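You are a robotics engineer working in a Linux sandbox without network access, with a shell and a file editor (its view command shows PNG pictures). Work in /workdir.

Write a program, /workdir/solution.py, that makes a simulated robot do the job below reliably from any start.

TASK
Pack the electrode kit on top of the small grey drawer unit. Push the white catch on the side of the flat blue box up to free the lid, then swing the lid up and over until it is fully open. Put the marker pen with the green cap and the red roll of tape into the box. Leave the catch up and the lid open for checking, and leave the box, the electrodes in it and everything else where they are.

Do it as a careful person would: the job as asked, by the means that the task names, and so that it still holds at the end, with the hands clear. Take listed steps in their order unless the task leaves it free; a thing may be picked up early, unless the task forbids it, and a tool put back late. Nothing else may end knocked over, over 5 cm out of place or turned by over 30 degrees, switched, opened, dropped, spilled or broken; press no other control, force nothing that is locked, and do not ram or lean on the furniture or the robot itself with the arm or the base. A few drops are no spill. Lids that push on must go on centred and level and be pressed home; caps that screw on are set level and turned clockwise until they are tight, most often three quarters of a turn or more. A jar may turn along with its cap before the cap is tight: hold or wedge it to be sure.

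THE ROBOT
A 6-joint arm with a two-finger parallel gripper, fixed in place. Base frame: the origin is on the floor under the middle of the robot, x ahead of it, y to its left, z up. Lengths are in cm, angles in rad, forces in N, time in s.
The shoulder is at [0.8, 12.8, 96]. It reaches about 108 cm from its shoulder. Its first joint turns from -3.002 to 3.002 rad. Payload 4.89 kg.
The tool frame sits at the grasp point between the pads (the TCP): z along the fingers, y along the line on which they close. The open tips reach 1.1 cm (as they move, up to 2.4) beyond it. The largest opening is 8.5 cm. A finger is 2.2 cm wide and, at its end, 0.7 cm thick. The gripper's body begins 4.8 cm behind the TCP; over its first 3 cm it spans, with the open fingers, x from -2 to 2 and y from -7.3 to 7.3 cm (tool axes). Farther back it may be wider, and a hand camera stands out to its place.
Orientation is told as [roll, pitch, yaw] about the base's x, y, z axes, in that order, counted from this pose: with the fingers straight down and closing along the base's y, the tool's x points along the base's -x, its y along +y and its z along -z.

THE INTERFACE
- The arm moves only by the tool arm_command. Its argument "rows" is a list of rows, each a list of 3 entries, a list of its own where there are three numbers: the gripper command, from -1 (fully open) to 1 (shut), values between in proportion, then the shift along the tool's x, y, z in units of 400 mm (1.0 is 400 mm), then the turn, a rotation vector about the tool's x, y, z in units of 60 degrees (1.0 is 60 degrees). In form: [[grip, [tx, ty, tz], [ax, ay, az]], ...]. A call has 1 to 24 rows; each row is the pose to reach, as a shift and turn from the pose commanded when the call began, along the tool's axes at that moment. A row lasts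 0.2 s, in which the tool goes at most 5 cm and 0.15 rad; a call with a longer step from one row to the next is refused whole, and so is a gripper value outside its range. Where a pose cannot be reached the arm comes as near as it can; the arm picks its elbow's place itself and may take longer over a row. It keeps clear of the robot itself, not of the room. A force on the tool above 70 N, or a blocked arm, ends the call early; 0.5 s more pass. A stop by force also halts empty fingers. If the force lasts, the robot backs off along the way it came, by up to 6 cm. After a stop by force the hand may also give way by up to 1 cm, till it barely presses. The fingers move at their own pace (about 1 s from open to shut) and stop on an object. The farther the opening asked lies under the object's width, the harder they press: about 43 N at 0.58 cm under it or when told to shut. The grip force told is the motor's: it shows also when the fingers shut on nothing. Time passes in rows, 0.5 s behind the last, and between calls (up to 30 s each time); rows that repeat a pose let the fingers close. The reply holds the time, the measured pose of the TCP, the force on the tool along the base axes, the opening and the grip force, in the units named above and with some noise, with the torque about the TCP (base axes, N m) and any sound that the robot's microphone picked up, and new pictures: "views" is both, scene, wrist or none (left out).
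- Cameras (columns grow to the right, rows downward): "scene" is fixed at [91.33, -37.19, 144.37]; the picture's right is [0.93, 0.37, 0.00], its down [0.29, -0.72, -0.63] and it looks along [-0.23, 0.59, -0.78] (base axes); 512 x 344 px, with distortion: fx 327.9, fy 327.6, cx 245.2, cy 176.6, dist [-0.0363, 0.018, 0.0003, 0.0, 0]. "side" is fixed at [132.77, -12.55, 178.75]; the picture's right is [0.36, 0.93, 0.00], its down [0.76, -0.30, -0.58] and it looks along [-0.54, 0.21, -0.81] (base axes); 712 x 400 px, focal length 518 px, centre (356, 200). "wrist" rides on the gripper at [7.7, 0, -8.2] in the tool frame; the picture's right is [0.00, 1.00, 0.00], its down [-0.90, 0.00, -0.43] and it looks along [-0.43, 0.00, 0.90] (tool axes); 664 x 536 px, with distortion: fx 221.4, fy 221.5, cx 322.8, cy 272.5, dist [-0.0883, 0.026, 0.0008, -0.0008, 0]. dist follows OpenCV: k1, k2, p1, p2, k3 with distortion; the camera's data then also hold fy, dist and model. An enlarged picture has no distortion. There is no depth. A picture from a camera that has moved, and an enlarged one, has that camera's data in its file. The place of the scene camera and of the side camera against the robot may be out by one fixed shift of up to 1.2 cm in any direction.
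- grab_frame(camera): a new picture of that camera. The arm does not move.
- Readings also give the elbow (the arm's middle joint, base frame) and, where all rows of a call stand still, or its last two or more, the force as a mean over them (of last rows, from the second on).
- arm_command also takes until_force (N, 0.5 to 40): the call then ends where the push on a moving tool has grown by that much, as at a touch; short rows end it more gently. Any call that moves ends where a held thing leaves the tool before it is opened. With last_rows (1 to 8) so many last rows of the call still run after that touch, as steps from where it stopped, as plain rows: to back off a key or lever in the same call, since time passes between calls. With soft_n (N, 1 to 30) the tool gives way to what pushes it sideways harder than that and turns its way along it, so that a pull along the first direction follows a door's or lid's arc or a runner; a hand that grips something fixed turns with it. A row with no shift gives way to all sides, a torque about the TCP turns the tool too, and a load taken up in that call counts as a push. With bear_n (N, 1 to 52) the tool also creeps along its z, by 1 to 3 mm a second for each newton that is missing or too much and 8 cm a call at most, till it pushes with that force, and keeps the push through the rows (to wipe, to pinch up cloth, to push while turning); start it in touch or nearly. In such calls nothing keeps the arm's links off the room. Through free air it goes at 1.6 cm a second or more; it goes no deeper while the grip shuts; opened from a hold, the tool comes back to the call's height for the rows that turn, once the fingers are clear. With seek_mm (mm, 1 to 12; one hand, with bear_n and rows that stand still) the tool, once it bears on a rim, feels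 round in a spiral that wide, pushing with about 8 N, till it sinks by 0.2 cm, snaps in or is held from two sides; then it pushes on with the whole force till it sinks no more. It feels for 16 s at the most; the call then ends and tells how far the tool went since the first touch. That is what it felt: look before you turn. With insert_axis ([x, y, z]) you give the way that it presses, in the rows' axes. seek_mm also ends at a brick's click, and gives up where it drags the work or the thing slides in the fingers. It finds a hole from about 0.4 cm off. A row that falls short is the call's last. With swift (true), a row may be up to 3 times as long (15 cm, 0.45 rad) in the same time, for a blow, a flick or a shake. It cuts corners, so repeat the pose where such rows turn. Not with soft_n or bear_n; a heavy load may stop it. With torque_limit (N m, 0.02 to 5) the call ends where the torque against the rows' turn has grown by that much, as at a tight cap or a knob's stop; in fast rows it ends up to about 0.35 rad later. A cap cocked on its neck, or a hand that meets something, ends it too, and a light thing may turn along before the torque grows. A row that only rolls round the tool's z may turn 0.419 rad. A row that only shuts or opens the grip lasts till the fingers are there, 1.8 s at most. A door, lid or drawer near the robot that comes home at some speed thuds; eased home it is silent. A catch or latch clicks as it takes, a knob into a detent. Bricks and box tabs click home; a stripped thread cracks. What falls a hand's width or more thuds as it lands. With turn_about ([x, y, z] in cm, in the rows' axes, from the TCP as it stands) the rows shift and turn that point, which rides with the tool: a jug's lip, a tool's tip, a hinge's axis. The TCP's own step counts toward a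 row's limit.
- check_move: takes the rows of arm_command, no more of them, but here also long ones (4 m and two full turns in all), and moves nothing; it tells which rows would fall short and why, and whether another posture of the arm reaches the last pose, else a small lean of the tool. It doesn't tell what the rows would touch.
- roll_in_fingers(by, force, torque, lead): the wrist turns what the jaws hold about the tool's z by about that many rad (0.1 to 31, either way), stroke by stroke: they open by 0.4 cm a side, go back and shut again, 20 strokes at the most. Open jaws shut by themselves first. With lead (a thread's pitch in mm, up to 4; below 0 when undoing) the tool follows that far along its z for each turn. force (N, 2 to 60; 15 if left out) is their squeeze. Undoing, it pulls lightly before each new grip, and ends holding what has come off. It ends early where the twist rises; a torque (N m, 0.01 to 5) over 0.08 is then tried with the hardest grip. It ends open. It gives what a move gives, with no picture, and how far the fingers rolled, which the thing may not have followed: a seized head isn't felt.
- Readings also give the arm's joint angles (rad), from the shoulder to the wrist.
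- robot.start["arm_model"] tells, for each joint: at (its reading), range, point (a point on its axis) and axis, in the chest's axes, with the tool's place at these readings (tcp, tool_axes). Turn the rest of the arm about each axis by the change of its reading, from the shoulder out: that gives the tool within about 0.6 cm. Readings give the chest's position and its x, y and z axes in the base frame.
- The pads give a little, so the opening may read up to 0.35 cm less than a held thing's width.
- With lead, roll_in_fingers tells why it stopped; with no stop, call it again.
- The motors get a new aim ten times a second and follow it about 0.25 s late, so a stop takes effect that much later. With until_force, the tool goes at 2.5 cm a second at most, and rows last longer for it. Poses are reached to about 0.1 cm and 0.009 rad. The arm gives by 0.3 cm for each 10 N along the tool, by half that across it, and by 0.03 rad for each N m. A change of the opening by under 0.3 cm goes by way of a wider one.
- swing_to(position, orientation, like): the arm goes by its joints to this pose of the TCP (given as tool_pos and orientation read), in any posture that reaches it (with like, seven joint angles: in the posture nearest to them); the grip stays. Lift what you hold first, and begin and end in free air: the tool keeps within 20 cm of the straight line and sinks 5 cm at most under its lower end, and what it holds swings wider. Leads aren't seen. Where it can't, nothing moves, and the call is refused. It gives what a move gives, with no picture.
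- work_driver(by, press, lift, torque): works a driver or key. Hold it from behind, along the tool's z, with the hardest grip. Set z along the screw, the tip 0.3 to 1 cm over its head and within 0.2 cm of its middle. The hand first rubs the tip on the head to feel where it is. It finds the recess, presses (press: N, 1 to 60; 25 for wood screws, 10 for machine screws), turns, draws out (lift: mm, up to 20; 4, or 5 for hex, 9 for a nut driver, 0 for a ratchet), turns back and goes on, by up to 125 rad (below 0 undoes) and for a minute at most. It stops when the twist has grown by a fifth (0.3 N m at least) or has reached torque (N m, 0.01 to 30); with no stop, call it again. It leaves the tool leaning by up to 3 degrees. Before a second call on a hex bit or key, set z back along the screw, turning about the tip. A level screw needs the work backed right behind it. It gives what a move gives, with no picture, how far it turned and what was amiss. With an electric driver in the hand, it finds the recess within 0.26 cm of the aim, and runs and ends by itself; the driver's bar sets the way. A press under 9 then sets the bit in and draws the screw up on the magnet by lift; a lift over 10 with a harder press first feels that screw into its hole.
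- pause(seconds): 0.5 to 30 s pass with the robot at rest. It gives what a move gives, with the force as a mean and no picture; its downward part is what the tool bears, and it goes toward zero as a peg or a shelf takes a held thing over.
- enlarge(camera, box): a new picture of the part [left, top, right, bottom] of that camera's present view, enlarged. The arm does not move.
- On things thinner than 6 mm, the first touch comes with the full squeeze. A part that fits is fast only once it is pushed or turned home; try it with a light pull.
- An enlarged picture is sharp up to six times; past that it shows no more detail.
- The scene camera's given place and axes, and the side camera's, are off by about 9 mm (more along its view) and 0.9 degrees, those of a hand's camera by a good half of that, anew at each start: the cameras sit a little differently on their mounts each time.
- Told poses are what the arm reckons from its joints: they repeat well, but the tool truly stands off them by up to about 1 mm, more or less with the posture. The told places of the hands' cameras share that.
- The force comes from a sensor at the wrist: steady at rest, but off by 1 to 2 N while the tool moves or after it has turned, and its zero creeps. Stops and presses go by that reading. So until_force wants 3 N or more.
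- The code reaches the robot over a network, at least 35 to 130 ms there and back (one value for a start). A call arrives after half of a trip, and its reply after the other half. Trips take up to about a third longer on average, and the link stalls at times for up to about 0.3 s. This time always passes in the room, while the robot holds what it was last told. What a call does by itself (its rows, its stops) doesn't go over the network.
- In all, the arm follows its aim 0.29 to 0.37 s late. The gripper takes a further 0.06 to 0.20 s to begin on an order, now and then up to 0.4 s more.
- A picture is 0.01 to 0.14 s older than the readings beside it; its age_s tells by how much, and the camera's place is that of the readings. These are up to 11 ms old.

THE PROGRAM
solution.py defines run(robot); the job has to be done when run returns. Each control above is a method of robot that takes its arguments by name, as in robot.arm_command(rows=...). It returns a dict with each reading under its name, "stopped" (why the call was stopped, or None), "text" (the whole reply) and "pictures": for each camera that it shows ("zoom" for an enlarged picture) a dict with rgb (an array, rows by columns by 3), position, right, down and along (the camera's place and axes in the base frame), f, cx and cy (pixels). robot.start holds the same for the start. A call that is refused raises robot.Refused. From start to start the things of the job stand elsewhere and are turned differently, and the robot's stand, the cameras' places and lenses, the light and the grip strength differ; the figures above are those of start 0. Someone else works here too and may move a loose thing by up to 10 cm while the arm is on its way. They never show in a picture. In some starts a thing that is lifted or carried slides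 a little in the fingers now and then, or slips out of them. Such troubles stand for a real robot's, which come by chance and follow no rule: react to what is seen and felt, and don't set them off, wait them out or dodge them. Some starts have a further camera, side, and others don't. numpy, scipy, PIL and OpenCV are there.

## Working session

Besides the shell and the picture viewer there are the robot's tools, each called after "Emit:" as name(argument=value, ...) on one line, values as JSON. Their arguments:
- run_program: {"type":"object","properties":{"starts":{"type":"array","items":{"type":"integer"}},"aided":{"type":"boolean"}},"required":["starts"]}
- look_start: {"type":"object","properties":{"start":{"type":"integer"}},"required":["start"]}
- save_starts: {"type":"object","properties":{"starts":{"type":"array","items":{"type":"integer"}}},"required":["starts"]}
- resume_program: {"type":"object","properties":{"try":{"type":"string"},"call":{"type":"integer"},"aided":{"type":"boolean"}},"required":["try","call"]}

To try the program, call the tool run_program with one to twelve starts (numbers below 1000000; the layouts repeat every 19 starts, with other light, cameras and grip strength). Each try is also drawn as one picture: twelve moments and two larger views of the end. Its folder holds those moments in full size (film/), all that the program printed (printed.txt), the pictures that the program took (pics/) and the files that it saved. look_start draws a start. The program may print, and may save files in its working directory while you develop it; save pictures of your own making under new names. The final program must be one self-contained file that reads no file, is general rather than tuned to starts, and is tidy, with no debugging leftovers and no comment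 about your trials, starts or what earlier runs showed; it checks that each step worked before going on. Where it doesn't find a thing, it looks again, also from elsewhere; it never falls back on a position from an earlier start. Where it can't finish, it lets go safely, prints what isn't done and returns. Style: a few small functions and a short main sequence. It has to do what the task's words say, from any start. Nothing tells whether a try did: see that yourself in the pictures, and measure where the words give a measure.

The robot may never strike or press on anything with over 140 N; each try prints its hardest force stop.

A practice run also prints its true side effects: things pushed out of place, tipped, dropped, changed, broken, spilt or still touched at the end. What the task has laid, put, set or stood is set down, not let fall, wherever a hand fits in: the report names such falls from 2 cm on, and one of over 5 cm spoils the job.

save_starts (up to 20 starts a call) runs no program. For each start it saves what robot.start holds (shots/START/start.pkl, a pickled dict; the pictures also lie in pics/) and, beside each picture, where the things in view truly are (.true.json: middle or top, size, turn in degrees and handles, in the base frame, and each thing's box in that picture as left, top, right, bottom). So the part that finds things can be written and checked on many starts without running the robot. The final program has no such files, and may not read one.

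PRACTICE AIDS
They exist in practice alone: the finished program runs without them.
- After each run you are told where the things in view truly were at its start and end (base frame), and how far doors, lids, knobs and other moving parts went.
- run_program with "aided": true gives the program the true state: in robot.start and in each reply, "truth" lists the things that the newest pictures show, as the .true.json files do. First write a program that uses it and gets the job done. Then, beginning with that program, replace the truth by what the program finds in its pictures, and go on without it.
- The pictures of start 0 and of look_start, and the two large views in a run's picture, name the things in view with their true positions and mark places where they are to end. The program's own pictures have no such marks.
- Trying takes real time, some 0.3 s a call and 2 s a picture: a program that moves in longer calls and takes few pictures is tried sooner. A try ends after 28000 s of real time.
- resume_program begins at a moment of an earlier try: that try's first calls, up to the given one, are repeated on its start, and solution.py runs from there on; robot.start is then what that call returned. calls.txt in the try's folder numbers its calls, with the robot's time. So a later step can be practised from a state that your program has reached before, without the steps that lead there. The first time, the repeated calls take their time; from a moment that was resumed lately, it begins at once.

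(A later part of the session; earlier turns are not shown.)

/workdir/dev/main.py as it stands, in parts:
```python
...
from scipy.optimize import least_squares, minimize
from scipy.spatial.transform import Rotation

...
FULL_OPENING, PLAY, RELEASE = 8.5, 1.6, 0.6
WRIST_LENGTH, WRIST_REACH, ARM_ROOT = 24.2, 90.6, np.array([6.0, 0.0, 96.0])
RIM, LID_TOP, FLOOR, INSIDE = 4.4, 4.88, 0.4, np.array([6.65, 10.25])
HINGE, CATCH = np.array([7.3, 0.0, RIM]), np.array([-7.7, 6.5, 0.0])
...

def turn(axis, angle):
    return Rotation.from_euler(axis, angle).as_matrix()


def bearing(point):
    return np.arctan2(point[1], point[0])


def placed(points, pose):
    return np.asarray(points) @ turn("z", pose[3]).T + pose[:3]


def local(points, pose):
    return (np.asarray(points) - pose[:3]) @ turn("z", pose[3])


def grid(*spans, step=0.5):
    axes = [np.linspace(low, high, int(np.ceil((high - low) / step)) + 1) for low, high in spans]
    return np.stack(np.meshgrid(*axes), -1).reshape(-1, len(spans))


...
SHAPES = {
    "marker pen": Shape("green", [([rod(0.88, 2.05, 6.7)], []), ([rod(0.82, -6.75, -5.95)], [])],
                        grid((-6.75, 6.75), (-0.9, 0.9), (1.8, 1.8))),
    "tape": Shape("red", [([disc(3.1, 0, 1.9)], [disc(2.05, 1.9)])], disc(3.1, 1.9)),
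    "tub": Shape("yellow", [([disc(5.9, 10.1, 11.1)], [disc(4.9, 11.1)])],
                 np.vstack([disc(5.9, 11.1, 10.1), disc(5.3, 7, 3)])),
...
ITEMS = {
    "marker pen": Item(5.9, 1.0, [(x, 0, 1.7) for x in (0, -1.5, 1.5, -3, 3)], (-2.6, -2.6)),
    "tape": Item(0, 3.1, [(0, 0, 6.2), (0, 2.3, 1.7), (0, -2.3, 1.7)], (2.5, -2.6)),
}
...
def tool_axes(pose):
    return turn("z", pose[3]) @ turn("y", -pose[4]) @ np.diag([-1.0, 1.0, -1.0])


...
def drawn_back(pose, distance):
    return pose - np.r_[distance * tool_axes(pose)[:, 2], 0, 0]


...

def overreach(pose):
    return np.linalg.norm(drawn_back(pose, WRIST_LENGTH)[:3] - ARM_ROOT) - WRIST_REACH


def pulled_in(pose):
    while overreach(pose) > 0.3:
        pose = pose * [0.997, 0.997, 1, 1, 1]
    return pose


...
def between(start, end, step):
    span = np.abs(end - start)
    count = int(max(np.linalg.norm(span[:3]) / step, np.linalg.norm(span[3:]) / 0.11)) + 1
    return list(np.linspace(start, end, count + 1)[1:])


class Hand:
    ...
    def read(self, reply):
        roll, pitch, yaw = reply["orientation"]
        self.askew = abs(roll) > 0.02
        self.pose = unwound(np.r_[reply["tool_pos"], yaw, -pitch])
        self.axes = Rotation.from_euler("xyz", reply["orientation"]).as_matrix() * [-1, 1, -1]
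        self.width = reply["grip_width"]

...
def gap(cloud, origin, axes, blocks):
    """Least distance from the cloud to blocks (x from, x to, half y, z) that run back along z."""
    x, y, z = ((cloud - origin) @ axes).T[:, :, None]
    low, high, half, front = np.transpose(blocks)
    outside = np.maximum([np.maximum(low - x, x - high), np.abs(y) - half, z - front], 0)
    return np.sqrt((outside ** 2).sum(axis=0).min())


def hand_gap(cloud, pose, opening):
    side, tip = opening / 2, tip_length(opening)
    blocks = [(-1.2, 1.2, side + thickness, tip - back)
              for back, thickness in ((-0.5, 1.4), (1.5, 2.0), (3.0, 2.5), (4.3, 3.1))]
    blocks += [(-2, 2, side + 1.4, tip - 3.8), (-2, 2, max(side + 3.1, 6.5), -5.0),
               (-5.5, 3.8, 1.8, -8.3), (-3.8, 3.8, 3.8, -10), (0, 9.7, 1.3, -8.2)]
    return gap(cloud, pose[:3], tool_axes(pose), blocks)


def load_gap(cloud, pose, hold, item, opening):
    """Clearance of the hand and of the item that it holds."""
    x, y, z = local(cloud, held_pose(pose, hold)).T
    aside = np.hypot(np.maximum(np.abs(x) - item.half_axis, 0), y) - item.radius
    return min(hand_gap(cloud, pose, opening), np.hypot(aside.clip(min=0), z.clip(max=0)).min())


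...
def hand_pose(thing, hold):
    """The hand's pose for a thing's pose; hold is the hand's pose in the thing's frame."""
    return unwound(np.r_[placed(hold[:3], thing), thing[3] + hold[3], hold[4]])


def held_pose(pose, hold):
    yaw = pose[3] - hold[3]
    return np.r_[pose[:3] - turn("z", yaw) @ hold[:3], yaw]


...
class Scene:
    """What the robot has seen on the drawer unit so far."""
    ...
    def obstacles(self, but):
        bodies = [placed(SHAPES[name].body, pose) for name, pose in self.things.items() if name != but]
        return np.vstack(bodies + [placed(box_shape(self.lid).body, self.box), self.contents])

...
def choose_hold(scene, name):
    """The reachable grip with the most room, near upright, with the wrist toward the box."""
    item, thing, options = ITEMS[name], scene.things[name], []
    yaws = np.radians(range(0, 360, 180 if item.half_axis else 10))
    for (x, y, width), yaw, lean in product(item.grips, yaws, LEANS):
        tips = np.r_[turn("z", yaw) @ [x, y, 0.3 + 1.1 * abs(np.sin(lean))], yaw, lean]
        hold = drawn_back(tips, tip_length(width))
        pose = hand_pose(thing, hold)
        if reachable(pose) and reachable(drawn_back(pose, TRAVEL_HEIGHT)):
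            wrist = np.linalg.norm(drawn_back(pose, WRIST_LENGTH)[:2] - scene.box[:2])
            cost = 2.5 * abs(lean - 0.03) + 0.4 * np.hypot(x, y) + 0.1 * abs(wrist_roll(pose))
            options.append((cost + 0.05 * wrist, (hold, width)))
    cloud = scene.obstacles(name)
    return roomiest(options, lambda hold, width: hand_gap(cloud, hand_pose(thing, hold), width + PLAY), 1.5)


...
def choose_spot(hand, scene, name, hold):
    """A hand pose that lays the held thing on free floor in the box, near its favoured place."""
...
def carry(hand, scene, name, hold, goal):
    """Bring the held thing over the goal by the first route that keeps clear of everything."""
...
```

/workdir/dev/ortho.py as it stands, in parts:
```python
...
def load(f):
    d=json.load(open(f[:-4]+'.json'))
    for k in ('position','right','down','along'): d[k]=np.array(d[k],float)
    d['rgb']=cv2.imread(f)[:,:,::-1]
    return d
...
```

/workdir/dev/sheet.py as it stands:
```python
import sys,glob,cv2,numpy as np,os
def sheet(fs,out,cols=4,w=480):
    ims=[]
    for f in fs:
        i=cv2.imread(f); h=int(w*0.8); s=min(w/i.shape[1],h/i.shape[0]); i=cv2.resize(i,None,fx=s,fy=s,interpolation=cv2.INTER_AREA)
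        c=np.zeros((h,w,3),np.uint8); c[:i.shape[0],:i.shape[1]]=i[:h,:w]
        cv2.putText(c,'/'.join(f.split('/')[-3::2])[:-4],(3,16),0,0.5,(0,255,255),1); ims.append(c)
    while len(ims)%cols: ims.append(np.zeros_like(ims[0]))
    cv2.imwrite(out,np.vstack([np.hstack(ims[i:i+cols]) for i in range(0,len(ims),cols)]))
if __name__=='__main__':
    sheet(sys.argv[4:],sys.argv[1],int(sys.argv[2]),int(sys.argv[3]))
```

```bash
cd /workdir && python3 dev/rep.py 012; sed -n '/^open_lid/,$p' runs/012_start22/log.txt | grep -v "find blue\|find yellow\|find red 288" | cut -c1-210 | head -120
```

```text
open_lid [] None 0.1s
    #29 t69.9 n4 [78.73, 20.94, 84.97] [-0.612, -0.737] F[0.5, -0.1, -0.5] w0.0  
    #30 t72.4 n9 [75.41, 23.8, 89.92] [-0.003, -0.736] F[0.3, -0.3, 1.4] w8.51  
   find green 140 0.81 [58.93, 7.13, 59.96, 315.19] 0.3s
   find red 48 0.45 [102.0, 23.71, 59.96, 276.46] 0.2s
look_at_box [76.44, 22.79, 59.96, 317.73] lid 105 catch 88 contents 198  
    #32 t77.4 n11 [58.96, 7.18, 89.89] [-0.002, 0.119] F[2.2, -3.5, 1.1] w8.51  
   find green 140 0.82 [58.8, 7.23, 59.96, 314.96] 0.4s
   find red 48 0.0 None 0.0s
search ['marker pen'] True 0.5s
choose_hold ['marker pen'] [[0.0, 0.0, 2.69, 0.0, 0.0], 1.7] 0.0s
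    #34 t81.5 n14 [58.78, 7.2, 74.6] [0.0, -0.787] F[0.3, 0.0, 1.7] w8.51  
   find green 140 0.86 [58.97, 7.15, 59.96, 315.12] 0.7s
    #36 t84.0 n1 [58.78, 7.2, 74.62] [0.0, -0.787] F[0.2, -0.1, 1.5] w3.23  
    #37 t85.3 n3 [58.99, 7.14, 68.74] [0.003, -0.787] F[0.0, -0.3, 2.0] w3.23  
    #38 t88.8 n14 [59.0, 7.13, 62.62] [-0.004, -0.778] F[-0.1, -0.1, -0.2] w3.23 6 
      TRUTH marker pen [58.9, 7.0, 60.9] -44.0 1
    #39 t90.4 n1 [59.0, 7.14, 62.63] [-0.004, -0.778] F[-0.1, 0.2, -0.1] w1.63  
measure_hold ['marker pen'] [0.0, 0.0, 2.69, 0.0, 0.0] 0.4s
pick ['marker pen'] [0.0, 0.0, 2.69, 0.0, 0.0] 1.2s
choose_spot ['marker pen'] [72.77, 22.61, 63.05, -2.31, 0.0] 0.1s
      TRUTH marker pen [72.7, 22.7, 66.8] -132.0 0
    #41 t95.5 n19 [72.72, 22.6, 68.54] [-0.002, -2.305] F[-2.4, 3.9, 0.0] w1.63  
carry ['marker pen'] True 0.0s
measure_hold ['marker pen'] [-0.1, 0.0, 2.69, 0.0, 0.0] 0.2s
choose_spot ['marker pen'] [72.84, 22.68, 63.05, -2.31, 0.0] 0.1s
      TRUTH marker pen [72.8, 22.7, 66.9] -133.0 0
    #43 t97.3 n3 [72.89, 22.68, 68.64] [-0.002, -2.315] F[-2.4, 4.0, 0.0] w1.63  
carry ['marker pen'] True 0.0s
      TRUTH marker pen [72.7, 22.7, 62.6] -132.0 0
    #44 t100.0 n10 [72.82, 22.71, 64.28] [-0.002, -2.306] F[0.3, 0.2, 0.2] w1.63 4 
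      TRUTH marker pen [72.8, 22.7, 61.3] -132.0 0
    #45 t102.7 n13 [72.89, 22.68, 63.02] [-0.003, -2.306] F[0.0, 0.3, -0.2] w1.63 4 ["stopped in row 11: the force on the tool changed by as much as was asked; the commanded pose now lies on the row's line, as 
set_down [] True 0.0s
put_in_box ['marker pen'] None 0.5s
    #46 t104.4 n1 [72.9, 22.68, 63.02] [-0.002, -2.306] F[0.0, 0.2, -0.3] w2.24  
    #47 t106.7 n8 [72.81, 22.68, 84.96] [-0.003, -2.306] F[0.0, 0.1, -0.6] w2.24  
    #48 t112.0 n18 [75.71, 23.37, 89.96] [0.002, -0.738] F[2.5, -4.2, -1.3] w8.48  
   find green 140 0.74 [72.91, 22.68, 59.96, 227.81] 0.4s
   find red 48 0.44 [102.15, 23.72, 59.96, 156.46] 0.2s
look_at_box [76.61, 22.78, 59.96, 317.66] lid 102 catch 92 contents 497  
    #50 t116.9 n11 [94.41, 8.33, 90.0] [0.002, 0.084] F[3.7, -7.1, -1.5] w8.48  
   find green 140 0.23 [74.12, 33.37, 59.96, 117.74] 0.4s
   find red 48 0.9 [97.3, 8.63, 59.96, 26.25] 0.3s
search ['tape'] True 1.4s
choose_hold ['tape'] [[2.12, 1.24, 2.93, 1.75, -0.37], 1.7] 0.5s
    #52 t124.5 n24 [95.5, 15.03, 76.82] [0.365, 2.199] F[8.2, -14.4, -3.0] w8.48  
    #53 t125.6 n2 [96.09, 14.13, 74.07] [0.37, 2.212] F[8.3, -14.4, -2.6] w8.48  
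   find red 48 0.95 [97.33, 8.6, 59.96, 354.23] 0.3s
    #55 t127.7 n1 [96.07, 14.15, 74.08] [0.37, 2.212] F[8.6, -14.4, -2.7] w3.33  
      TRUTH insulating tape [102.2, 6.0, 60.9] 154.0 0
    #56 t129.0 n3 [97.49, 12.42, 68.46] [0.365, 2.199] F[8.6, -14.3, -2.5] w3.33  
    #57 t132.3 n13 [98.67, 10.67, 62.87] [0.37, 2.203] F[-0.1, -0.1, 0.1] w3.33 6 
    #58 t133.8 n1 [98.67, 10.67, 62.87] [0.37, 2.203] F[-0.3, 0.0, 0.1] w0.0  
    #59 t135.4 n1 [98.67, 10.67, 62.87] [0.37, 2.203] F[-0.2, -0.1, 0.1] w3.26  
pick ['tape'] None 0.9s
    #60 t137.8 n8 [93.59, 17.49, 85.05] [0.37, 2.203] F[-0.2, -0.3, -0.5] w3.26  
    #61 t143.2 n24 [78.53, 22.51, 89.21] [0.058, -0.304] F[-5.1, 8.4, 1.4] w8.51  
    #62 t145.1 n6 [75.86, 23.42, 90.01] [0.002, -0.738] F[-5.8, 10.1, 1.2] w8.51  
   find green 140 0.74 [72.86, 22.65, 59.96, 228.18] 0.5s
   find red 48 0.45 [102.25, 23.75, 59.96, 155.44] 0.2s
look_at_box [76.57, 22.68, 59.96, 317.82] lid 102 catch 92 contents 535  
    #64 t150.2 n11 [94.47, 8.38, 90.01] [0.002, 0.091] F[-4.3, 7.0, 1.0] w8.51  
   find green 140 0.23 [79.98, 22.11, 59.96, 297.27] 0.3s
   find red 48 0.89 [102.22, 6.1, 59.96, 204.05] 0.3s
search ['tape'] True 1.3s
choose_hold ['tape'] [[-1.21, -2.13, 2.93, 2.27, 0.37], 1.7] 0.3s
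    #66 t155.0 n12 [98.63, 10.48, 74.09] [-0.37, -0.454] F[-5.6, 9.2, -0.1] w8.51  
   find red 48 0.94 [102.23, 6.04, 59.96, 222.56] 0.2s
    #68 t157.6 n1 [98.63, 10.5, 74.07] [-0.37, -0.456] F[-5.5, 9.0, 0.0] w3.26  
    #69 t158.9 n3 [100.51, 9.41, 68.51] [-0.365, -0.45] F[-5.4, 8.9, 0.3] w3.26  
      TRUTH electrode box catch [72.5, 34.4, 69.5] 88.8 
      TRUTH electrode box lid [82.3, 17.8, 70.3] 105.0 
      TRUTH marker pen [76.2, 20.2, 61.6] -129.0 150
      TRUTH electrode box [72.8, 25.5, 64.5] 51.0 16
      TRUTH insulating tape [102.2, 6.1, 60.9] 154.0 0
    #70 t162.4 n14 [102.49, 8.51, 62.82] [-0.367, -0.447] F[-0.1, 0.1, 0.0] w3.26 6 ['the forearm leant on something, up to 15 N']
      TRUTH electrode box catch [72.4, 34.4, 69.4] 88.8 
      TRUTH electrode box lid [82.3, 17.9, 70.3] 105.0 
      TRUTH insulating tape [102.0, 6.3, 61.0] 150.0 1
    #71 t163.9 n1 [102.51, 8.5, 62.87] [-0.366, -0.456] F[-0.3, 0.5, 0.3] w1.89  
measure_hold ['tape'] [-1.4, -1.9, 2.93, 2.27, 0.37] 1.1s
pick ['tape'] [-1.21, -2.13, 2.93, 2.27, 0.37] 2.3s
choose_spot ['tape'] [77.59, 21.36, 63.29, -0.74, 0.37] 0.9s
      TRUTH electrode box catch [70.7, 35.7, 65.6] 88.8 
      TRUTH electrode box lid [72.5, 25.7, 64.6] -0.0 
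      TRUTH marker pen [75.3, 20.9, 61.4] -130.0 90
      TRUTH electrode box [72.0, 26.1, 62.5] 51.0 0
      TRUTH insulating tape [75.2, 21.8, 83.9] 138.0 0
    #73 t172.4 n24 [76.09, 23.9, 85.86] [-0.37, -0.672] F[-0.2, 0.7, -0.6] w1.89  ['heard: thud']
      TRUTH insulating tape [70.1, 25.1, 84.0] 134.0 1
    #74 t173.8 n4 [71.16, 27.15, 85.83] [-0.368, -0.74] F[-0.5, 0.7, -0.5] w1.89  
carry ['tape'] True 1.0s
      TRUTH insulating tape [70.2, 25.1, 83.9] 134.0 1
measure_hold ['tape'] [-1.34, -1.98, 2.93, 2.27, 0.37] 0.9s
choose_spot ['tape'] [77.74, 21.22, 63.29, -0.74, 0.37] 1.0s
      TRUTH insulating tape [75.1, 20.7, 67.0] 134.0 1
    #76 t179.0 n12 [76.14, 22.67, 68.9] [-0.367, -0.731] F[-0.5, 1.3, 0.0] w1.89  
carry ['tape'] True 0.0s
      TRUTH electrode box catch [70.8, 35.7, 65.6] 88.8 
      TRUTH electrode box lid [72.6, 25.7, 64.6] -0.0 
      TRUTH insulating tape [75.5, 20.4, 65.8] 135.0 0
    #77 t180.6 n11 [76.5, 22.35, 67.75] [-0.363, -0.735] F[-0.3, -0.1, -0.2] w1.89 4 ["stopped in row 5: the force on the tool changed by as much as was asked; the commanded pose now lies on the row's line, as 
set_down [] False 0.0s
      TRUTH insulating tape [75.0, 20.8, 67.3] 134.0 1
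    #78 t181.7 n2 [76.02, 22.78, 69.21] [-0.365, -0.74] F[0.2, -0.3, -0.8] w1.89  
measure_hold ['tape'] [-1.34, -1.98, 2.93, 2.27, 0.37] 0.7s
choose_spot ['tape'] [77.74, 21.22, 63.29, -0.74, 0.37] 0.9s
      TRUTH insulating tape [75.1, 20.7, 67.0] 135.0 1
    #80 t184.7 n3 [76.11, 22.73, 68.88] [-0.365, -0.731] F[0.1, -0.6, -0.6] w1.89  
carry ['tape'] True 0.0s
      TRUTH electrode box lid [72.6, 25.6, 64.6] -0.0 
      TRUTH insulating tape [75.5, 20.4, 65.8] 135.0 0
    #81 t186.2 n11 [76.57, 22.36, 67.76] [-0.363, -0.735] F[-0.2, 0.2, 0.5] w1.89 4 ["stopped in row 5: the force on the tool changed by as much as was asked; the commanded pose now lies on the row's line, as f
set_down [] False 0.0s
      TRUTH insulating tape [75.1, 20.8, 67.4] 135.0 1
    #82 t187.3 n2 [76.08, 22.76, 69.25] [-0.365, -0.731] F[0.3, 0.1, -0.5] w1.89  
measure_hold ['tape'] [-1.4, -1.9, 2.93, 2.27, 0.37] 0.8s
choose_spot ['tape'] [77.81, 21.16, 63.29, -0.74, 0.37] 1.5s
      TRUTH insulating tape [75.2, 20.6, 67.0] 134.0 1Traceback (most recent call last):
  File "/workdir/dev/rep.py", line 10, in <module>
    h=eval(l[l.index('] [')+2:l.rindex(']')+1]); d=((h[0]-hold[0])**2+(h[1]-hold[1])**2)**.5
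                                                          ~~~~^^^
TypeError: 'NoneType' object is not subscriptable
```

View /workdir/runs/012_start22/film.png

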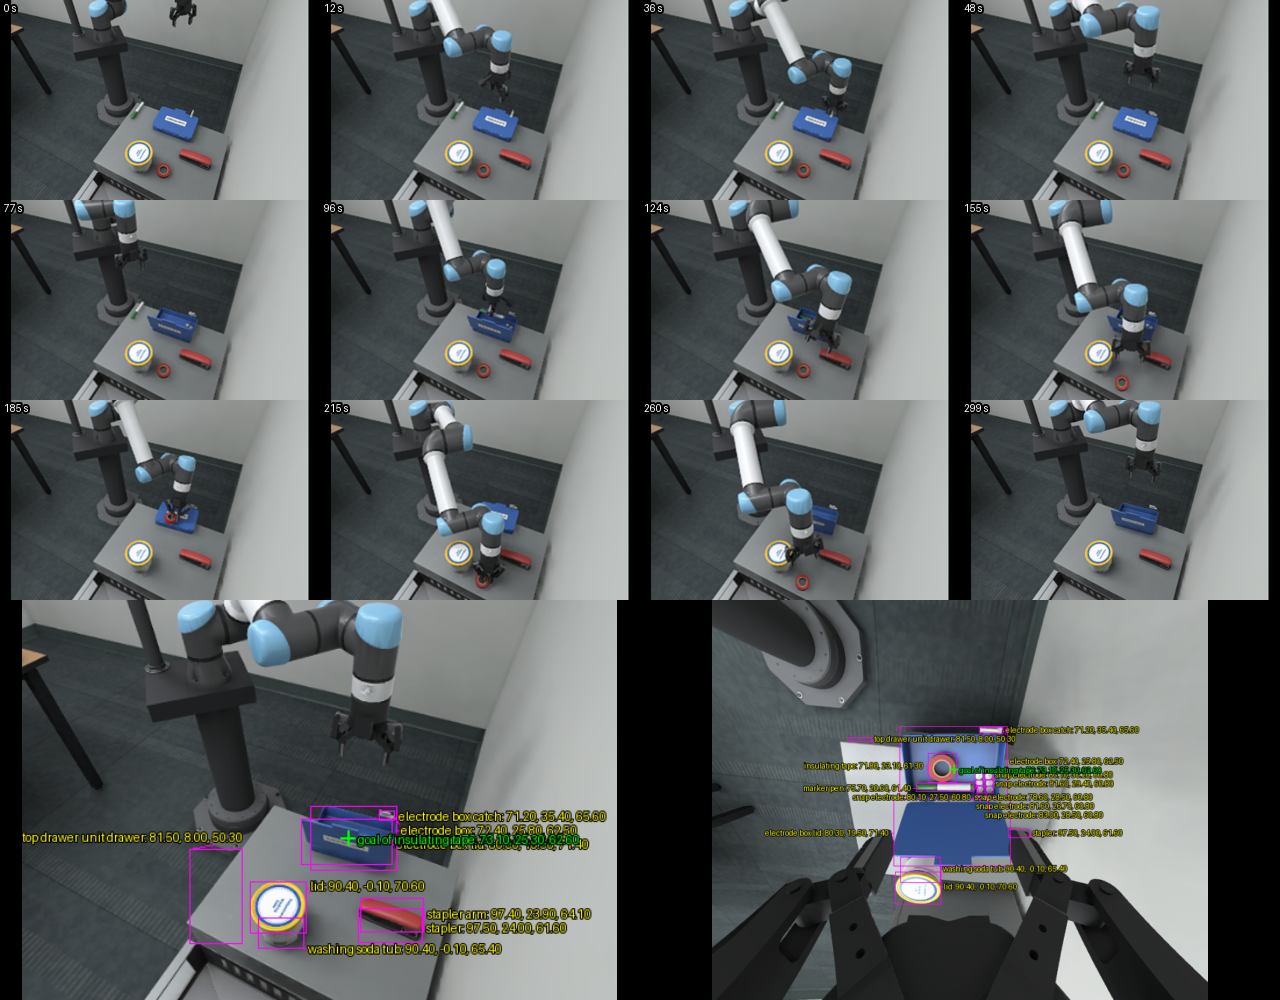

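```bash
cd /workdir/dev && cat > mk_layouts.py <<'EOF'
import pickle,glob,numpy as np
L={}
for f in sorted(glob.glob('../runs/0*/log.pkl')):
    n=int(f.split('start')[1].split('/')[0])%19
    log,_=pickle.load(open(f,'rb'))
    d=L.setdefault(n,{})
    for e in log:
        if e[0]=='pic':
            for k,t in e[-1].items(): d.setdefault(k,t)
pickle.dump(L,open('layouts.pkl','wb'))
for n in sorted(L):
    d=L[n]; c=np.array(d['top drawer unit drawer']['centre'][:2]); a=np.radians(-135 if n==10 else -45)
    R=np.array([[np.cos(a),np.sin(a)],[-np.sin(a),np.cos(a)]])
    print(n,[ (k[:8],np.round(R@(np.array(t['centre'][:2])-c),1).tolist()) for k,t in d.items() if k in('letter tray','insulating tape','marker pen','washing soda tub')])
names=set(k for d in L.values() for k in d); print(names)
for n in (3,10):
    for k in ('letter tray','top drawer unit drawer','left supply cupboard door','stapler'): print(n,L[n].get(k))
EOF
python3 mk_layouts.py; cd ..; python3 dev/sheet.py v/a.png 2 900 $(ls runs/012_start29/film/* | sed -n '10,11p') $(ls runs/010_start10/film/* | sed -n '10,11p')
```

```text
0 [('marker p', [-0.1, -15.3]), ('insulati', [12.2, -14.9]), ('washing ', [12.0, 3.9]), ('letter t', [42.0, 14.7])]
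1 [('marker p', [0.1, -16.3]), ('insulati', [12.9, -17.5]), ('washing ', [16.2, -2.8]), ('letter t', [42.0, 14.7])]
2 [('marker p', [-9.1, -14.1]), ('insulati', [4.5, -18.0]), ('washing ', [8.3, -2.8])]
3 [('marker p', [-15.3, -16.5]), ('insulati', [10.8, 11.7]), ('washing ', [12.0, 0.6]), ('letter t', [42.0, 14.7])]
4 [('marker p', [-4.4, -16.5]), ('insulati', [12.2, -15.4]), ('washing ', [15.2, -2.8]), ('letter t', [42.0, 14.7])]
5 [('marker p', [-7.4, -14.1]), ('insulati', [4.6, -15.6]), ('washing ', [12.0, 2.2])]
6 [('marker p', [-5.3, -18.9]), ('insulati', [11.8, -16.1]), ('washing ', [12.0, 2.1]), ('letter t', [42.1, 14.8])]
7 [('marker p', [-15.7, -16.1]), ('insulati', [16.4, -6.1]), ('washing ', [12.0, 4.9]), ('letter t', [42.1, 14.8])]
8 [('marker p', [-18.0, -11.0]), ('insulati', [10.0, -17.8]), ('washing ', [12.0, -5.4])]
9 [('marker p', [-14.2, -16.2]), ('insulati', [12.8, -15.9]), ('washing ', [7.1, -2.7]), ('letter t', [42.0, 14.7])]
10 [('marker p', [-15.0, -12.9]), ('insulati', [15.8, 17.7]), ('washing ', [12.0, 6.6]), ('letter t', [42.0, 14.7])]
11 [('marker p', [-2.1, -15.4]), ('insulati', [17.2, -15.1]), ('washing ', [15.1, -2.8]), ('letter t', [42.0, 14.7])]
12 [('marker p', [-2.3, -14.1]), ('insulati', [17.5, -15.6]), ('washing ', [12.0, 1.1]), ('letter t', [42.1, 14.8])]
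13 [('marker p', [-1.2, -10.7]), ('insulati', [11.1, -12.7]), ('washing ', [12.1, 2.8]), ('letter t', [42.1, 14.8])]
14 [('marker p', [10.1, -17.0]), ('insulati', [13.0, -8.6]), ('washing ', [12.0, 5.8]), ('letter t', [42.0, 14.7])]
15 [('marker p', [1.3, -16.1]), ('insulati', [16.7, -16.5]), ('washing ', [10.4, -2.8]), ('letter t', [42.1, 14.8])]
16 [('marker p', [-15.2, -18.0]), ('insulati', [10.3, -15.4]), ('washing ', [7.6, -2.8]), ('letter t', [42.0, 14.7])]
17 [('marker p', [-7.0, -9.4]), ('insulati', [16.1, -11.3]), ('washing ', [12.0, 4.1]), ('letter t', [42.1, 14.8])]
18 [('marker p', [-8.3, -17.6]), ('insulati', [12.0, -15.2]), ('washing ', [15.5, -2.8]), ('letter t', [42.1, 14.8])]
{'stapler arm', 'marker pen', 'washing soda tub', 'top drawer unit drawer', 'electrode box', 'letter tray', 'electrode box lid', 'stapler', 'filed card', 'lid', 'middle drawer unit drawer', 'snap electrode', 'left supply cupboard door', 'electrode box catch', 'insulating tape'}
3 {'name': 'letter tray', 'centre': [121.6, -11.3, 83.3], 'size': [25.5, 34.5, 6.5], 'yaw': -45.0, 'tilt': 0, 'foot_top_z': [80.0, 86.5]}
3 {'name': 'top drawer unit drawer', 'centre': [81.5, 8.0, 50.3], 'handles': [[64.5, -9.1, 51.6]], 'moves': 'slides', 'axis': [-0.71, -0.71, 0.0], 'now': 0.0, 'shut_open': [0.0, 45.5]}
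3 {'name': 'left supply cupboard door', 'centre': [111.0, -30.5, 44.1], 'handles': [[118.5, -44.7, 67.0]], 'moves': 'turns', 'axis': [0.0, 0.0, -1.0], 'pivot': [96.3, -17.1, 44.0], 'now': 0.0, 'shut_open': [0.0, 108.0]}
3 {'name': 'stapler', 'centre': [97.5, 24.0, 61.6], 'size': [15.0, 3.8, 3.2], 'yaw': -135.0, 'tilt': 0, 'foot_top_z': [60.0, 63.2]}
10 {'name': 'letter tray', 'centre': [27.6, -96.9, 83.3], 'size': [25.5, 34.5, 6.5], 'yaw': -135.0, 'tilt': 0, 'foot_top_z': [80.0, 86.5]}
10 {'name': 'top drawer unit drawer', 'centre': [46.9, -56.8, 50.3], 'handles': [[29.8, -39.7, 51.6]], 'moves': 'slides', 'axis': [-0.71, 0.71, 0.0], 'now': 0.0, 'shut_open': [0.0, 45.5]}
10 None
10 {'name': 'stapler', 'centre': [67.2, -77.1, 61.6], 'size': [15.0, 3.8, 3.2], 'yaw': 135.0, 'tilt': 0, 'foot_top_z': [60.0, 63.2]}
```

View /workdir/v/a.png

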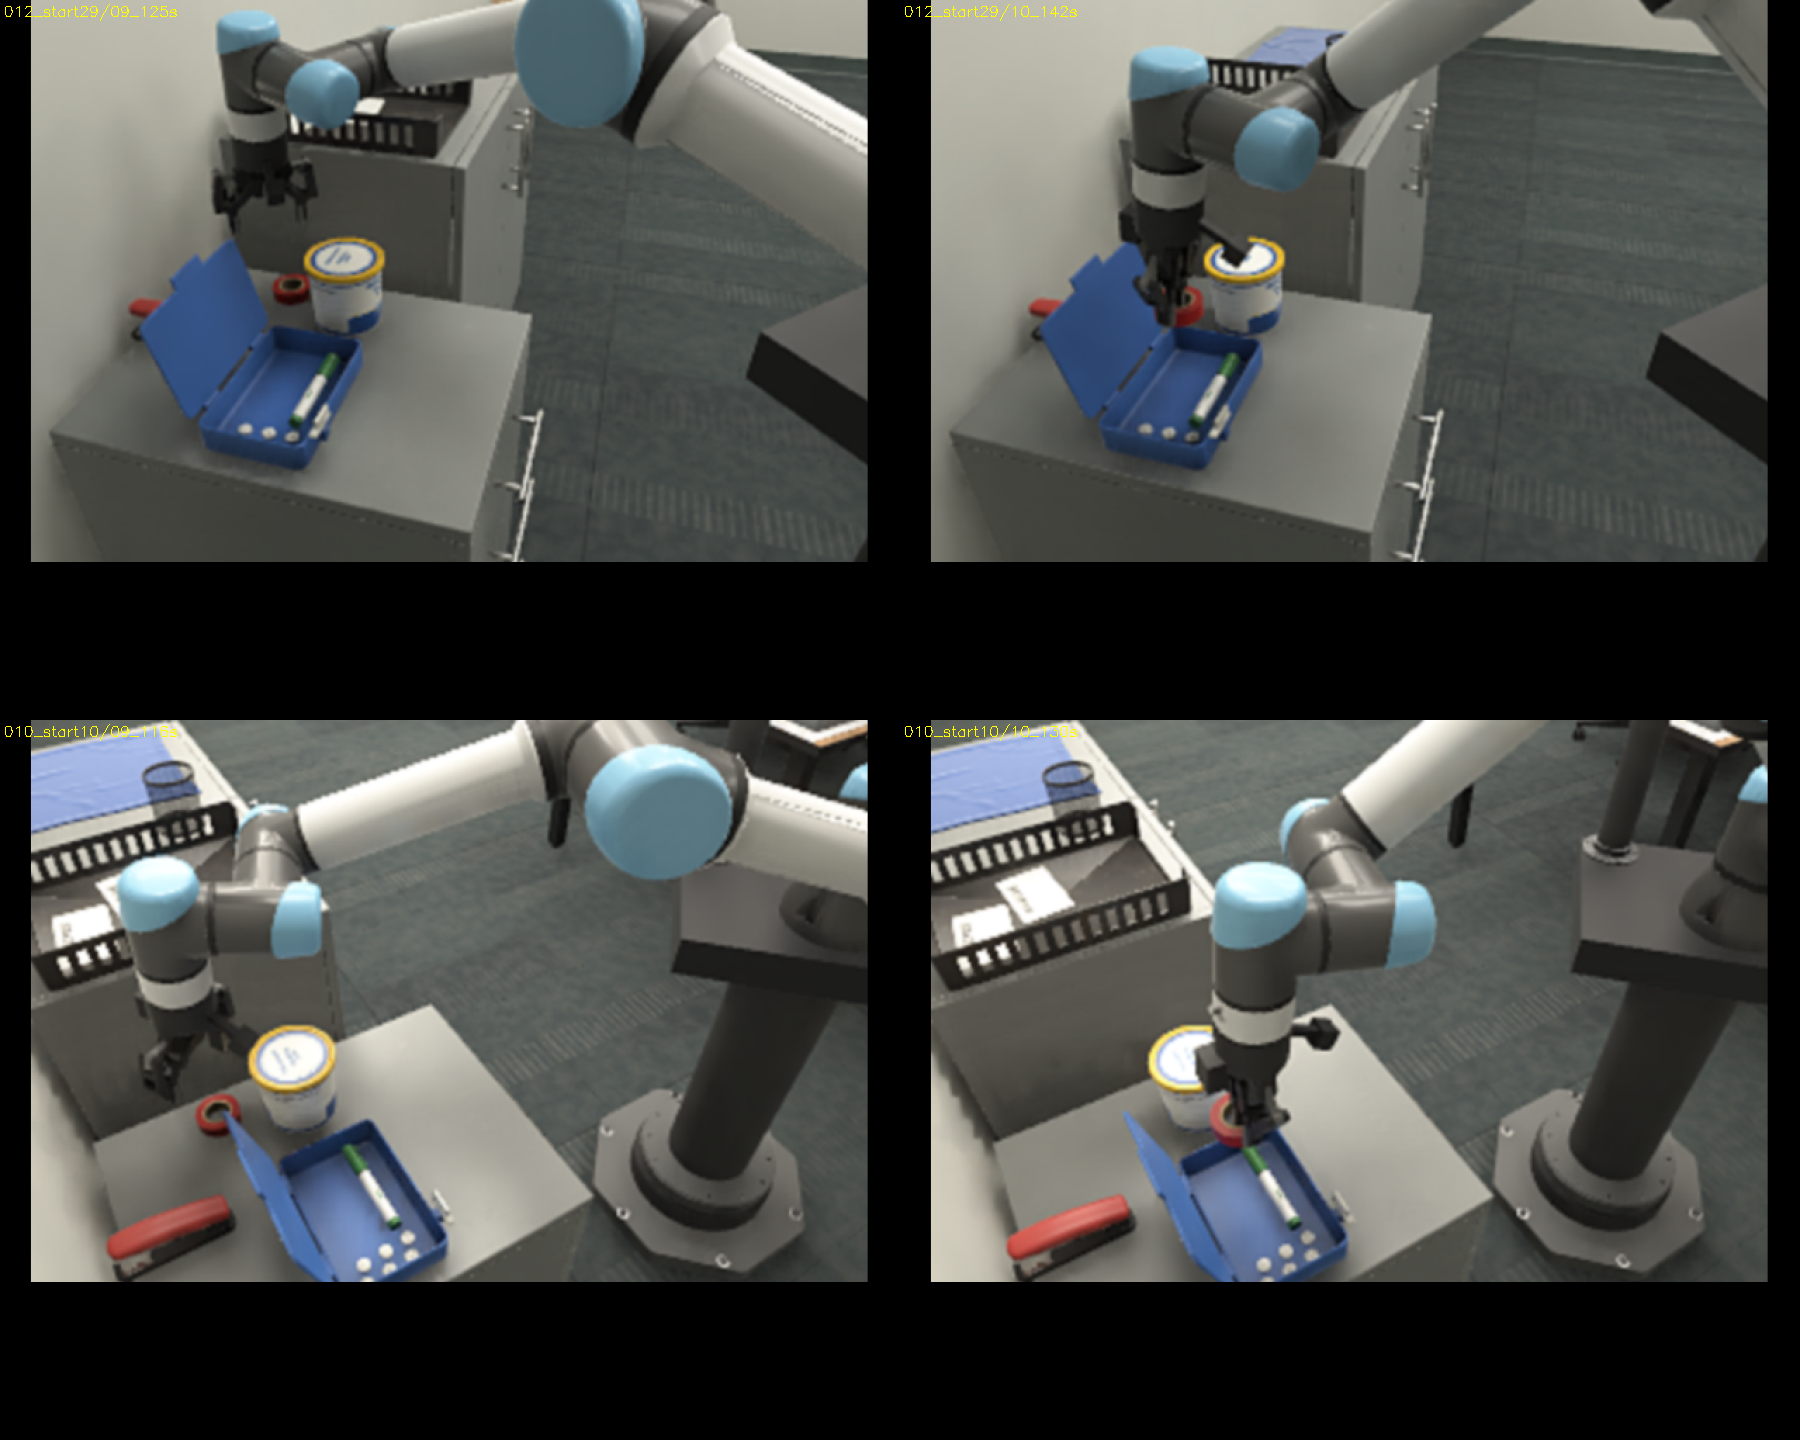

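```bash
cd /workdir && python3 - <<'EOF'
s=open('dev/main.py').read()
old=s[s.index('WRIST_LENGTH, WRIST_REACH'):s.index('RIM, LID_TOP')]
s=s.replace(old,'''SHOULDER = np.array([6.0, 0.0, 96.0])
ARM_REACH, ARM_OFFSET, WRIST_LINK, HAND_LENGTH, LINK_RADIUS = 80.7, 13.4, 10.0, 24.2, 4.5
''')
old=s[s.index('def overreach'):s.index('def pulled_in')]
s=s.replace(old,'''def wrist_joints(pose):
    """The three joints of the wrist, from the hand back to the forearm."""
    outer = drawn_back(pose, HAND_LENGTH)[:3] - SHOULDER
    across = turn("z", bearing(outer) - np.arcsin(ARM_OFFSET / np.hypot(*outer[:2])))[:, 1]
    link = np.cross(tool_axes(pose)[:, 2], across)
    middle = outer - WRIST_LINK * link / np.linalg.norm(link)
    return SHOULDER + [outer, middle, middle - ARM_OFFSET * across]


def overreach(pose):
    return np.linalg.norm(wrist_joints(pose)[2] - SHOULDER) - ARM_REACH


''')
s=s.replace('''    return gap(cloud, pose[:3], tool_axes(pose), blocks)
''','''    return min(gap(cloud, pose[:3], tool_axes(pose), blocks), arm_gap(cloud, pose))
''')
s=s.replace('''def hand_gap(cloud''','''def arm_gap(cloud, pose):
    """Clearance of the wrist's housings and of the forearm."""
    outer, middle, inner = wrist_joints(pose)
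    starts = [outer, outer, middle, inner]
    ends = [drawn_back(pose, 15)[:3], middle + 0.3 * (middle - outer), inner + 0.25 * (inner - middle),
            inner + 0.4 * (SHOULDER - inner)]
    return cdist(cloud, np.linspace(starts, ends, 10).reshape(-1, 3)).min() - LINK_RADIUS


def hand_gap(cloud''')
s=s.replace('from scipy.spatial.transform','from scipy.spatial.distance import cdist\nfrom scipy.spatial.transform')
s=s.replace("wrist = np.linalg.norm(drawn_back(pose, WRIST_LENGTH)[:2] - scene.box[:2])","wrist = np.linalg.norm(wrist_joints(pose)[2, :2] - scene.box[:2])")
old=s[s.index('def turn(axis'):s.index('def bearing')]
s=s.replace(old,'''def turn(axis, angle):
    cos, sin = np.cos(angle), np.sin(angle)
    return np.array({"y": [[cos, 0, sin], [0, 1, 0], [-sin, 0, cos]],
                     "z": [[cos, -sin, 0], [sin, cos, 0], [0, 0, 1]]}[axis])


''')
open('dev/main.py','w').write(s)
EOF
cd dev; cat > mc.py <<'EOF'
import pickle,sys,time
from main import *
import main
L=pickle.load(open('layouts.pkl','rb'))
class H:
    def __init__(s,pose,width): s.pose=pose; s.width=width; s.route=None
    def move(s,*r,**k): s.route=r; return True
    def holding(s): return True
def setup(n):
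    d=L[n]; sc=Scene(); sc.top=60; sc.lid=105
    sc.box=np.r_[d['electrode box lid']['centre'][:2],60,np.radians(d['electrode box']['yaw']-90)]
    sc.box[:3]=placed([0.5,0,0],sc.box)
    for k,t in (('marker pen','marker pen'),('tape','insulating tape'),('tub','washing soda tub'),('stapler','stapler')):
        if t in d: sc.things[k]=np.r_[d[t]['centre'][:2],60,np.radians(d[t]['yaw'])]
    sc.contents=placed(grid((-3.7,4.1),(5.1,9.6),(1.1,1.1)),sc.box)
    unit=np.r_[d['top drawer unit drawer']['centre'][:2],60,np.radians(-135 if n==10 else -45)]
    room=placed(np.vstack([grid((27.7,45),(-7,33),(20,20),step=1),grid((27.7,27.7),(-7,33),(0,20),step=1),grid((29.25,29.25),(-2.5,32),(20,26.5),step=1),grid((29.25,45),(-2.5,-2.5),(20,26.5),step=1),grid((-40,40),(33,33),(0,40),step=2)]),unit)
    return sc,unit,room
def plan(sc,name,room):
    c=choose_hold(sc,name)
    if c is None: return 'NOHOLD'
    hold,w=c; pose=hand_pose(sc.things[name],hold); h=H(pose,w)
    out=f'h{np.hypot(*hold[:2]):.1f}/l{np.degrees(hold[4]):.0f}/w{w} gap{hand_gap(sc.obstacles(name),pose,w+PLAY):.1f}'
    rg=hand_gap(room,pose,w+PLAY)
    if rg<1: out+=f' ROOM{rg:.1f}'
    ag=min(hand_gap(sc.obstacles(name),drawn_back(pose,d),w+PLAY if d<12 else 8.5) for d in (3,6,9,12,16,20))
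    if ag<0.15: out+=f' APPROACH{ag:.1f}'
    goal=choose_spot(h,sc,name,hold)
    if goal is None: return out+' NOSPOT'
    t=local(held_pose(goal,hold)[:3],sc.box); out+=f' spot{t[0]:.1f},{t[1]:.1f}'
    if not carry(h,sc,name,hold,goal): return out+' NOROUTE'
    rg=min(load_gap(room,p,hold,ITEMS[name],w) for leg in zip(h.route,h.route[1:]) for p in between(*leg,2))
    if rg<1: out+=f' ROUTEROOM{rg:.1f}'
    return out+f' z{h.route[0][2]-60-hold[2]:.0f} n{len(h.route)}'
if __name__=='__main__':
    rng=np.random.default_rng(int(sys.argv[2])); K=int(sys.argv[1]); bad=tot=0
    for n in (map(int,sys.argv[3:]) if sys.argv[3:] else range(19)):
        for name in ITEMS:
            for k in range(K):
                sc,unit,room=setup(n)
                if name=='tape': sc.things['marker pen']=np.r_[placed([-2.6,-2.6,0],sc.box),sc.box[3]+np.pi/2]
                while k:
                    a,r=rng.uniform(0,7),rng.uniform(4,10); p=sc.things[name]+[r*np.cos(a),r*np.sin(a),0,rng.normal()*0.1]
                    u=local(p[:3],unit); body=placed(SHAPES[name].body,p); ob=sc.obstacles(name); ob=ob[ob[:,2]<68]
                    lb=local(body,sc.box)
                    if abs(u[0])<18.5 and -20<u[1]<29 and cdist(body[:,:2],ob[:,:2]).min()>0.8 and not np.any((abs(lb[:,0])<7)&(abs(lb[:,1])<10.5)) and np.linalg.norm(p[:2]-sc.things['tub'][:2])>6: sc.things[name]=p; break
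                t=time.time(); r=plan(sc,name,room); tot+=1
                b=any(w in r for w in ('NO','ROOM','APPR')); bad+=b
                if b or k==0 or ' z6' not in r: print(n,name[:4],k,np.round(sc.things[name][:2],1),r,f'{time.time()-t:.1f}s')
    print(bad,tot)
EOF
time python3 mc.py 1 0
```

```text
0 mark 0 [77.7 -2.8] h0.0/l0/w1.7 gap7.3 spot-2.6,-2.6 z6 n3 0.5s
0 tape 0 [ 86.7 -11.2] h0.0/l0/w6.2 gap5.7 spot2.5,-2.6 z6 n2 2.4s
1 mark 0 [ 77.2 -10.7] h0.0/l0/w1.7 gap5.3 spot-2.6,-2.6 z6 n2 0.4s
1 tape 0 [ 85.3 -20.6] h0.0/l0/w6.2 gap2.9 spot2.5,-2.6 z6 n3 1.9s
2 mark 0 [65.1 -2.7] h0.0/l0/w1.7 gap0.4 spot-2.6,-2.6 z6 n3 0.3s
2 tape 0 [ 72. -15.] h0.0/l0/w6.2 gap3.3 spot2.5,-2.6 z6 n2 1.4s
3 mark 0 [59.   7.1] h0.0/l0/w1.7 gap7.5 spot-2.6,-2.6 z6 n2 0.3s
3 tape 0 [97.4  8.6] h2.4/l-14/w1.7 gap1.3 spot2.5,-2.6 z23 n2 2.9s
4 mark 0 [77.3 -4.2] h0.0/l0/w1.7 gap2.5 spot-2.6,-2.6 z6 n2 0.3s
4 tape 0 [ 89.8 -15.1] h0.0/l0/w6.2 gap1.8 spot2.5,-2.6 z6 n2 1.6s
5 mark 0 [76.9 -0.3] h0.0/l0/w1.7 gap3.5 spot-2.6,-2.6 z6 n3 0.2s
5 tape 0 [84.3 -9.9] h0.0/l0/w6.2 gap4.7 spot2.5,-2.6 z6 n2 1.4s
6 mark 0 [67.9 -5.2] h0.0/l0/w1.7 gap6.8 spot-2.6,-2.6 z6 n2 0.3s
6 tape 0 [ 82.  -15.3] h0.0/l0/w6.2 gap5.3 spot2.5,-2.6 z6 n2 1.4s
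7 mark 0 [62.5  4.1] h0.0/l0/w1.7 gap4.6 spot-2.6,-2.6 z6 n3 0.7s
7 tape 0 [ 92.3 -11.5] h0.2/l7/w6.2 gap1.8 spot2.5,-2.6 z8 n3 2.0s
8 mark 0 [68.1 12.9] h0.0/l0/w1.7 gap6.9 spot-2.6,-2.6 z6 n2 0.3s
8 tape 0 [ 83.1 -11.7] h0.0/l0/w6.2 gap1.5 spot2.5,-2.6 z6 n3 1.7s
9 mark 0 [70.6  3. ] h0.0/l0/w1.7 gap4.0 spot-2.6,-2.6 z6 n3 0.3s
9 tape 0 [ 89.9 -15.9] h0.0/l0/w6.2 gap2.0 spot2.5,-2.6 z9 n3 2.4s
10 mark 0 [ 48.4 -37.1] h0.0/l0/w1.7 gap6.2 spot-2.6,-2.6 z6 n3 0.4s
10 tape 0 [ 48.3 -80.5] h2.3/l7/w1.7 gap0.9 spot2.5,-2.6 z13 n3 2.3s
11 mark 0 [76.2 -1.4] h0.0/l0/w1.7 gap5.5 spot-2.6,-2.6 z6 n3 0.3s
11 tape 0 [ 90.1 -14.8] h0.2/l7/w6.2 gap2.4 spot2.5,-2.6 z8 n3 3.2s
12 mark 0 [73.4  3.1] h0.0/l0/w1.7 gap2.6 spot-2.6,-2.6 z6 n2 0.4s
12 tape 0 [ 86.3 -11.9] h0.0/l0/w6.2 gap4.4 spot2.5,-2.6 z6 n3 2.0s
13 mark 0 [76.6 -9.3] h0.0/l0/w1.7 gap4.2 spot-2.6,-2.6 z6 n3 0.4s
13 tape 0 [ 83.9 -19.4] h0.0/l0/w6.2 gap2.7 spot2.5,-2.6 z6 n3 2.5s
14 mark 0 [ 83.7 -11.2] h0.0/l0/w1.7 gap2.0 spot-2.6,-2.6 z6 n3 1.0s
14 tape 0 [91.7 -7.3] h0.0/l0/w6.2 gap1.5 spot2.5,-2.6 z6 n3 2.5s
15 mark 0 [74.6 -0.8] h0.0/l0/w1.7 gap3.6 spot-2.6,-2.6 z6 n2 0.2s
15 tape 0 [ 85.1 -12. ] h0.0/l0/w6.2 gap2.3 spot2.5,-2.6 z13 n2 1.9s
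16 mark 0 [65.1  6. ] h0.3/l-7/w1.7 gap1.4 spot-2.6,-2.6 z9 n2 0.9s
16 tape 0 [ 85.  -10.2] h0.0/l0/w6.2 gap1.7 spot2.5,-2.6 z6 n3 1.9s
17 mark 0 [73.4  2.7] h0.0/l0/w1.7 gap2.4 spot-2.6,-2.6 z8 n2 0.9s
17 tape 0 [ 88.4 -15. ] h0.0/l0/w6.2 gap2.8 spot2.5,-2.6 z6 n3 2.0s
18 mark 0 [66.7 -2.2] h0.3/l7/w1.7 gap1.8 spot-2.6,-2.6 z6 n3 0.4s
18 tape 0 [ 82.7 -14.8] h0.0/l0/w6.2 gap2.0 spot2.5,-2.6 z17 n3 4.1s
0 38
real	0m51.338s
user	0m50.223s
sys	0m0.973s
```

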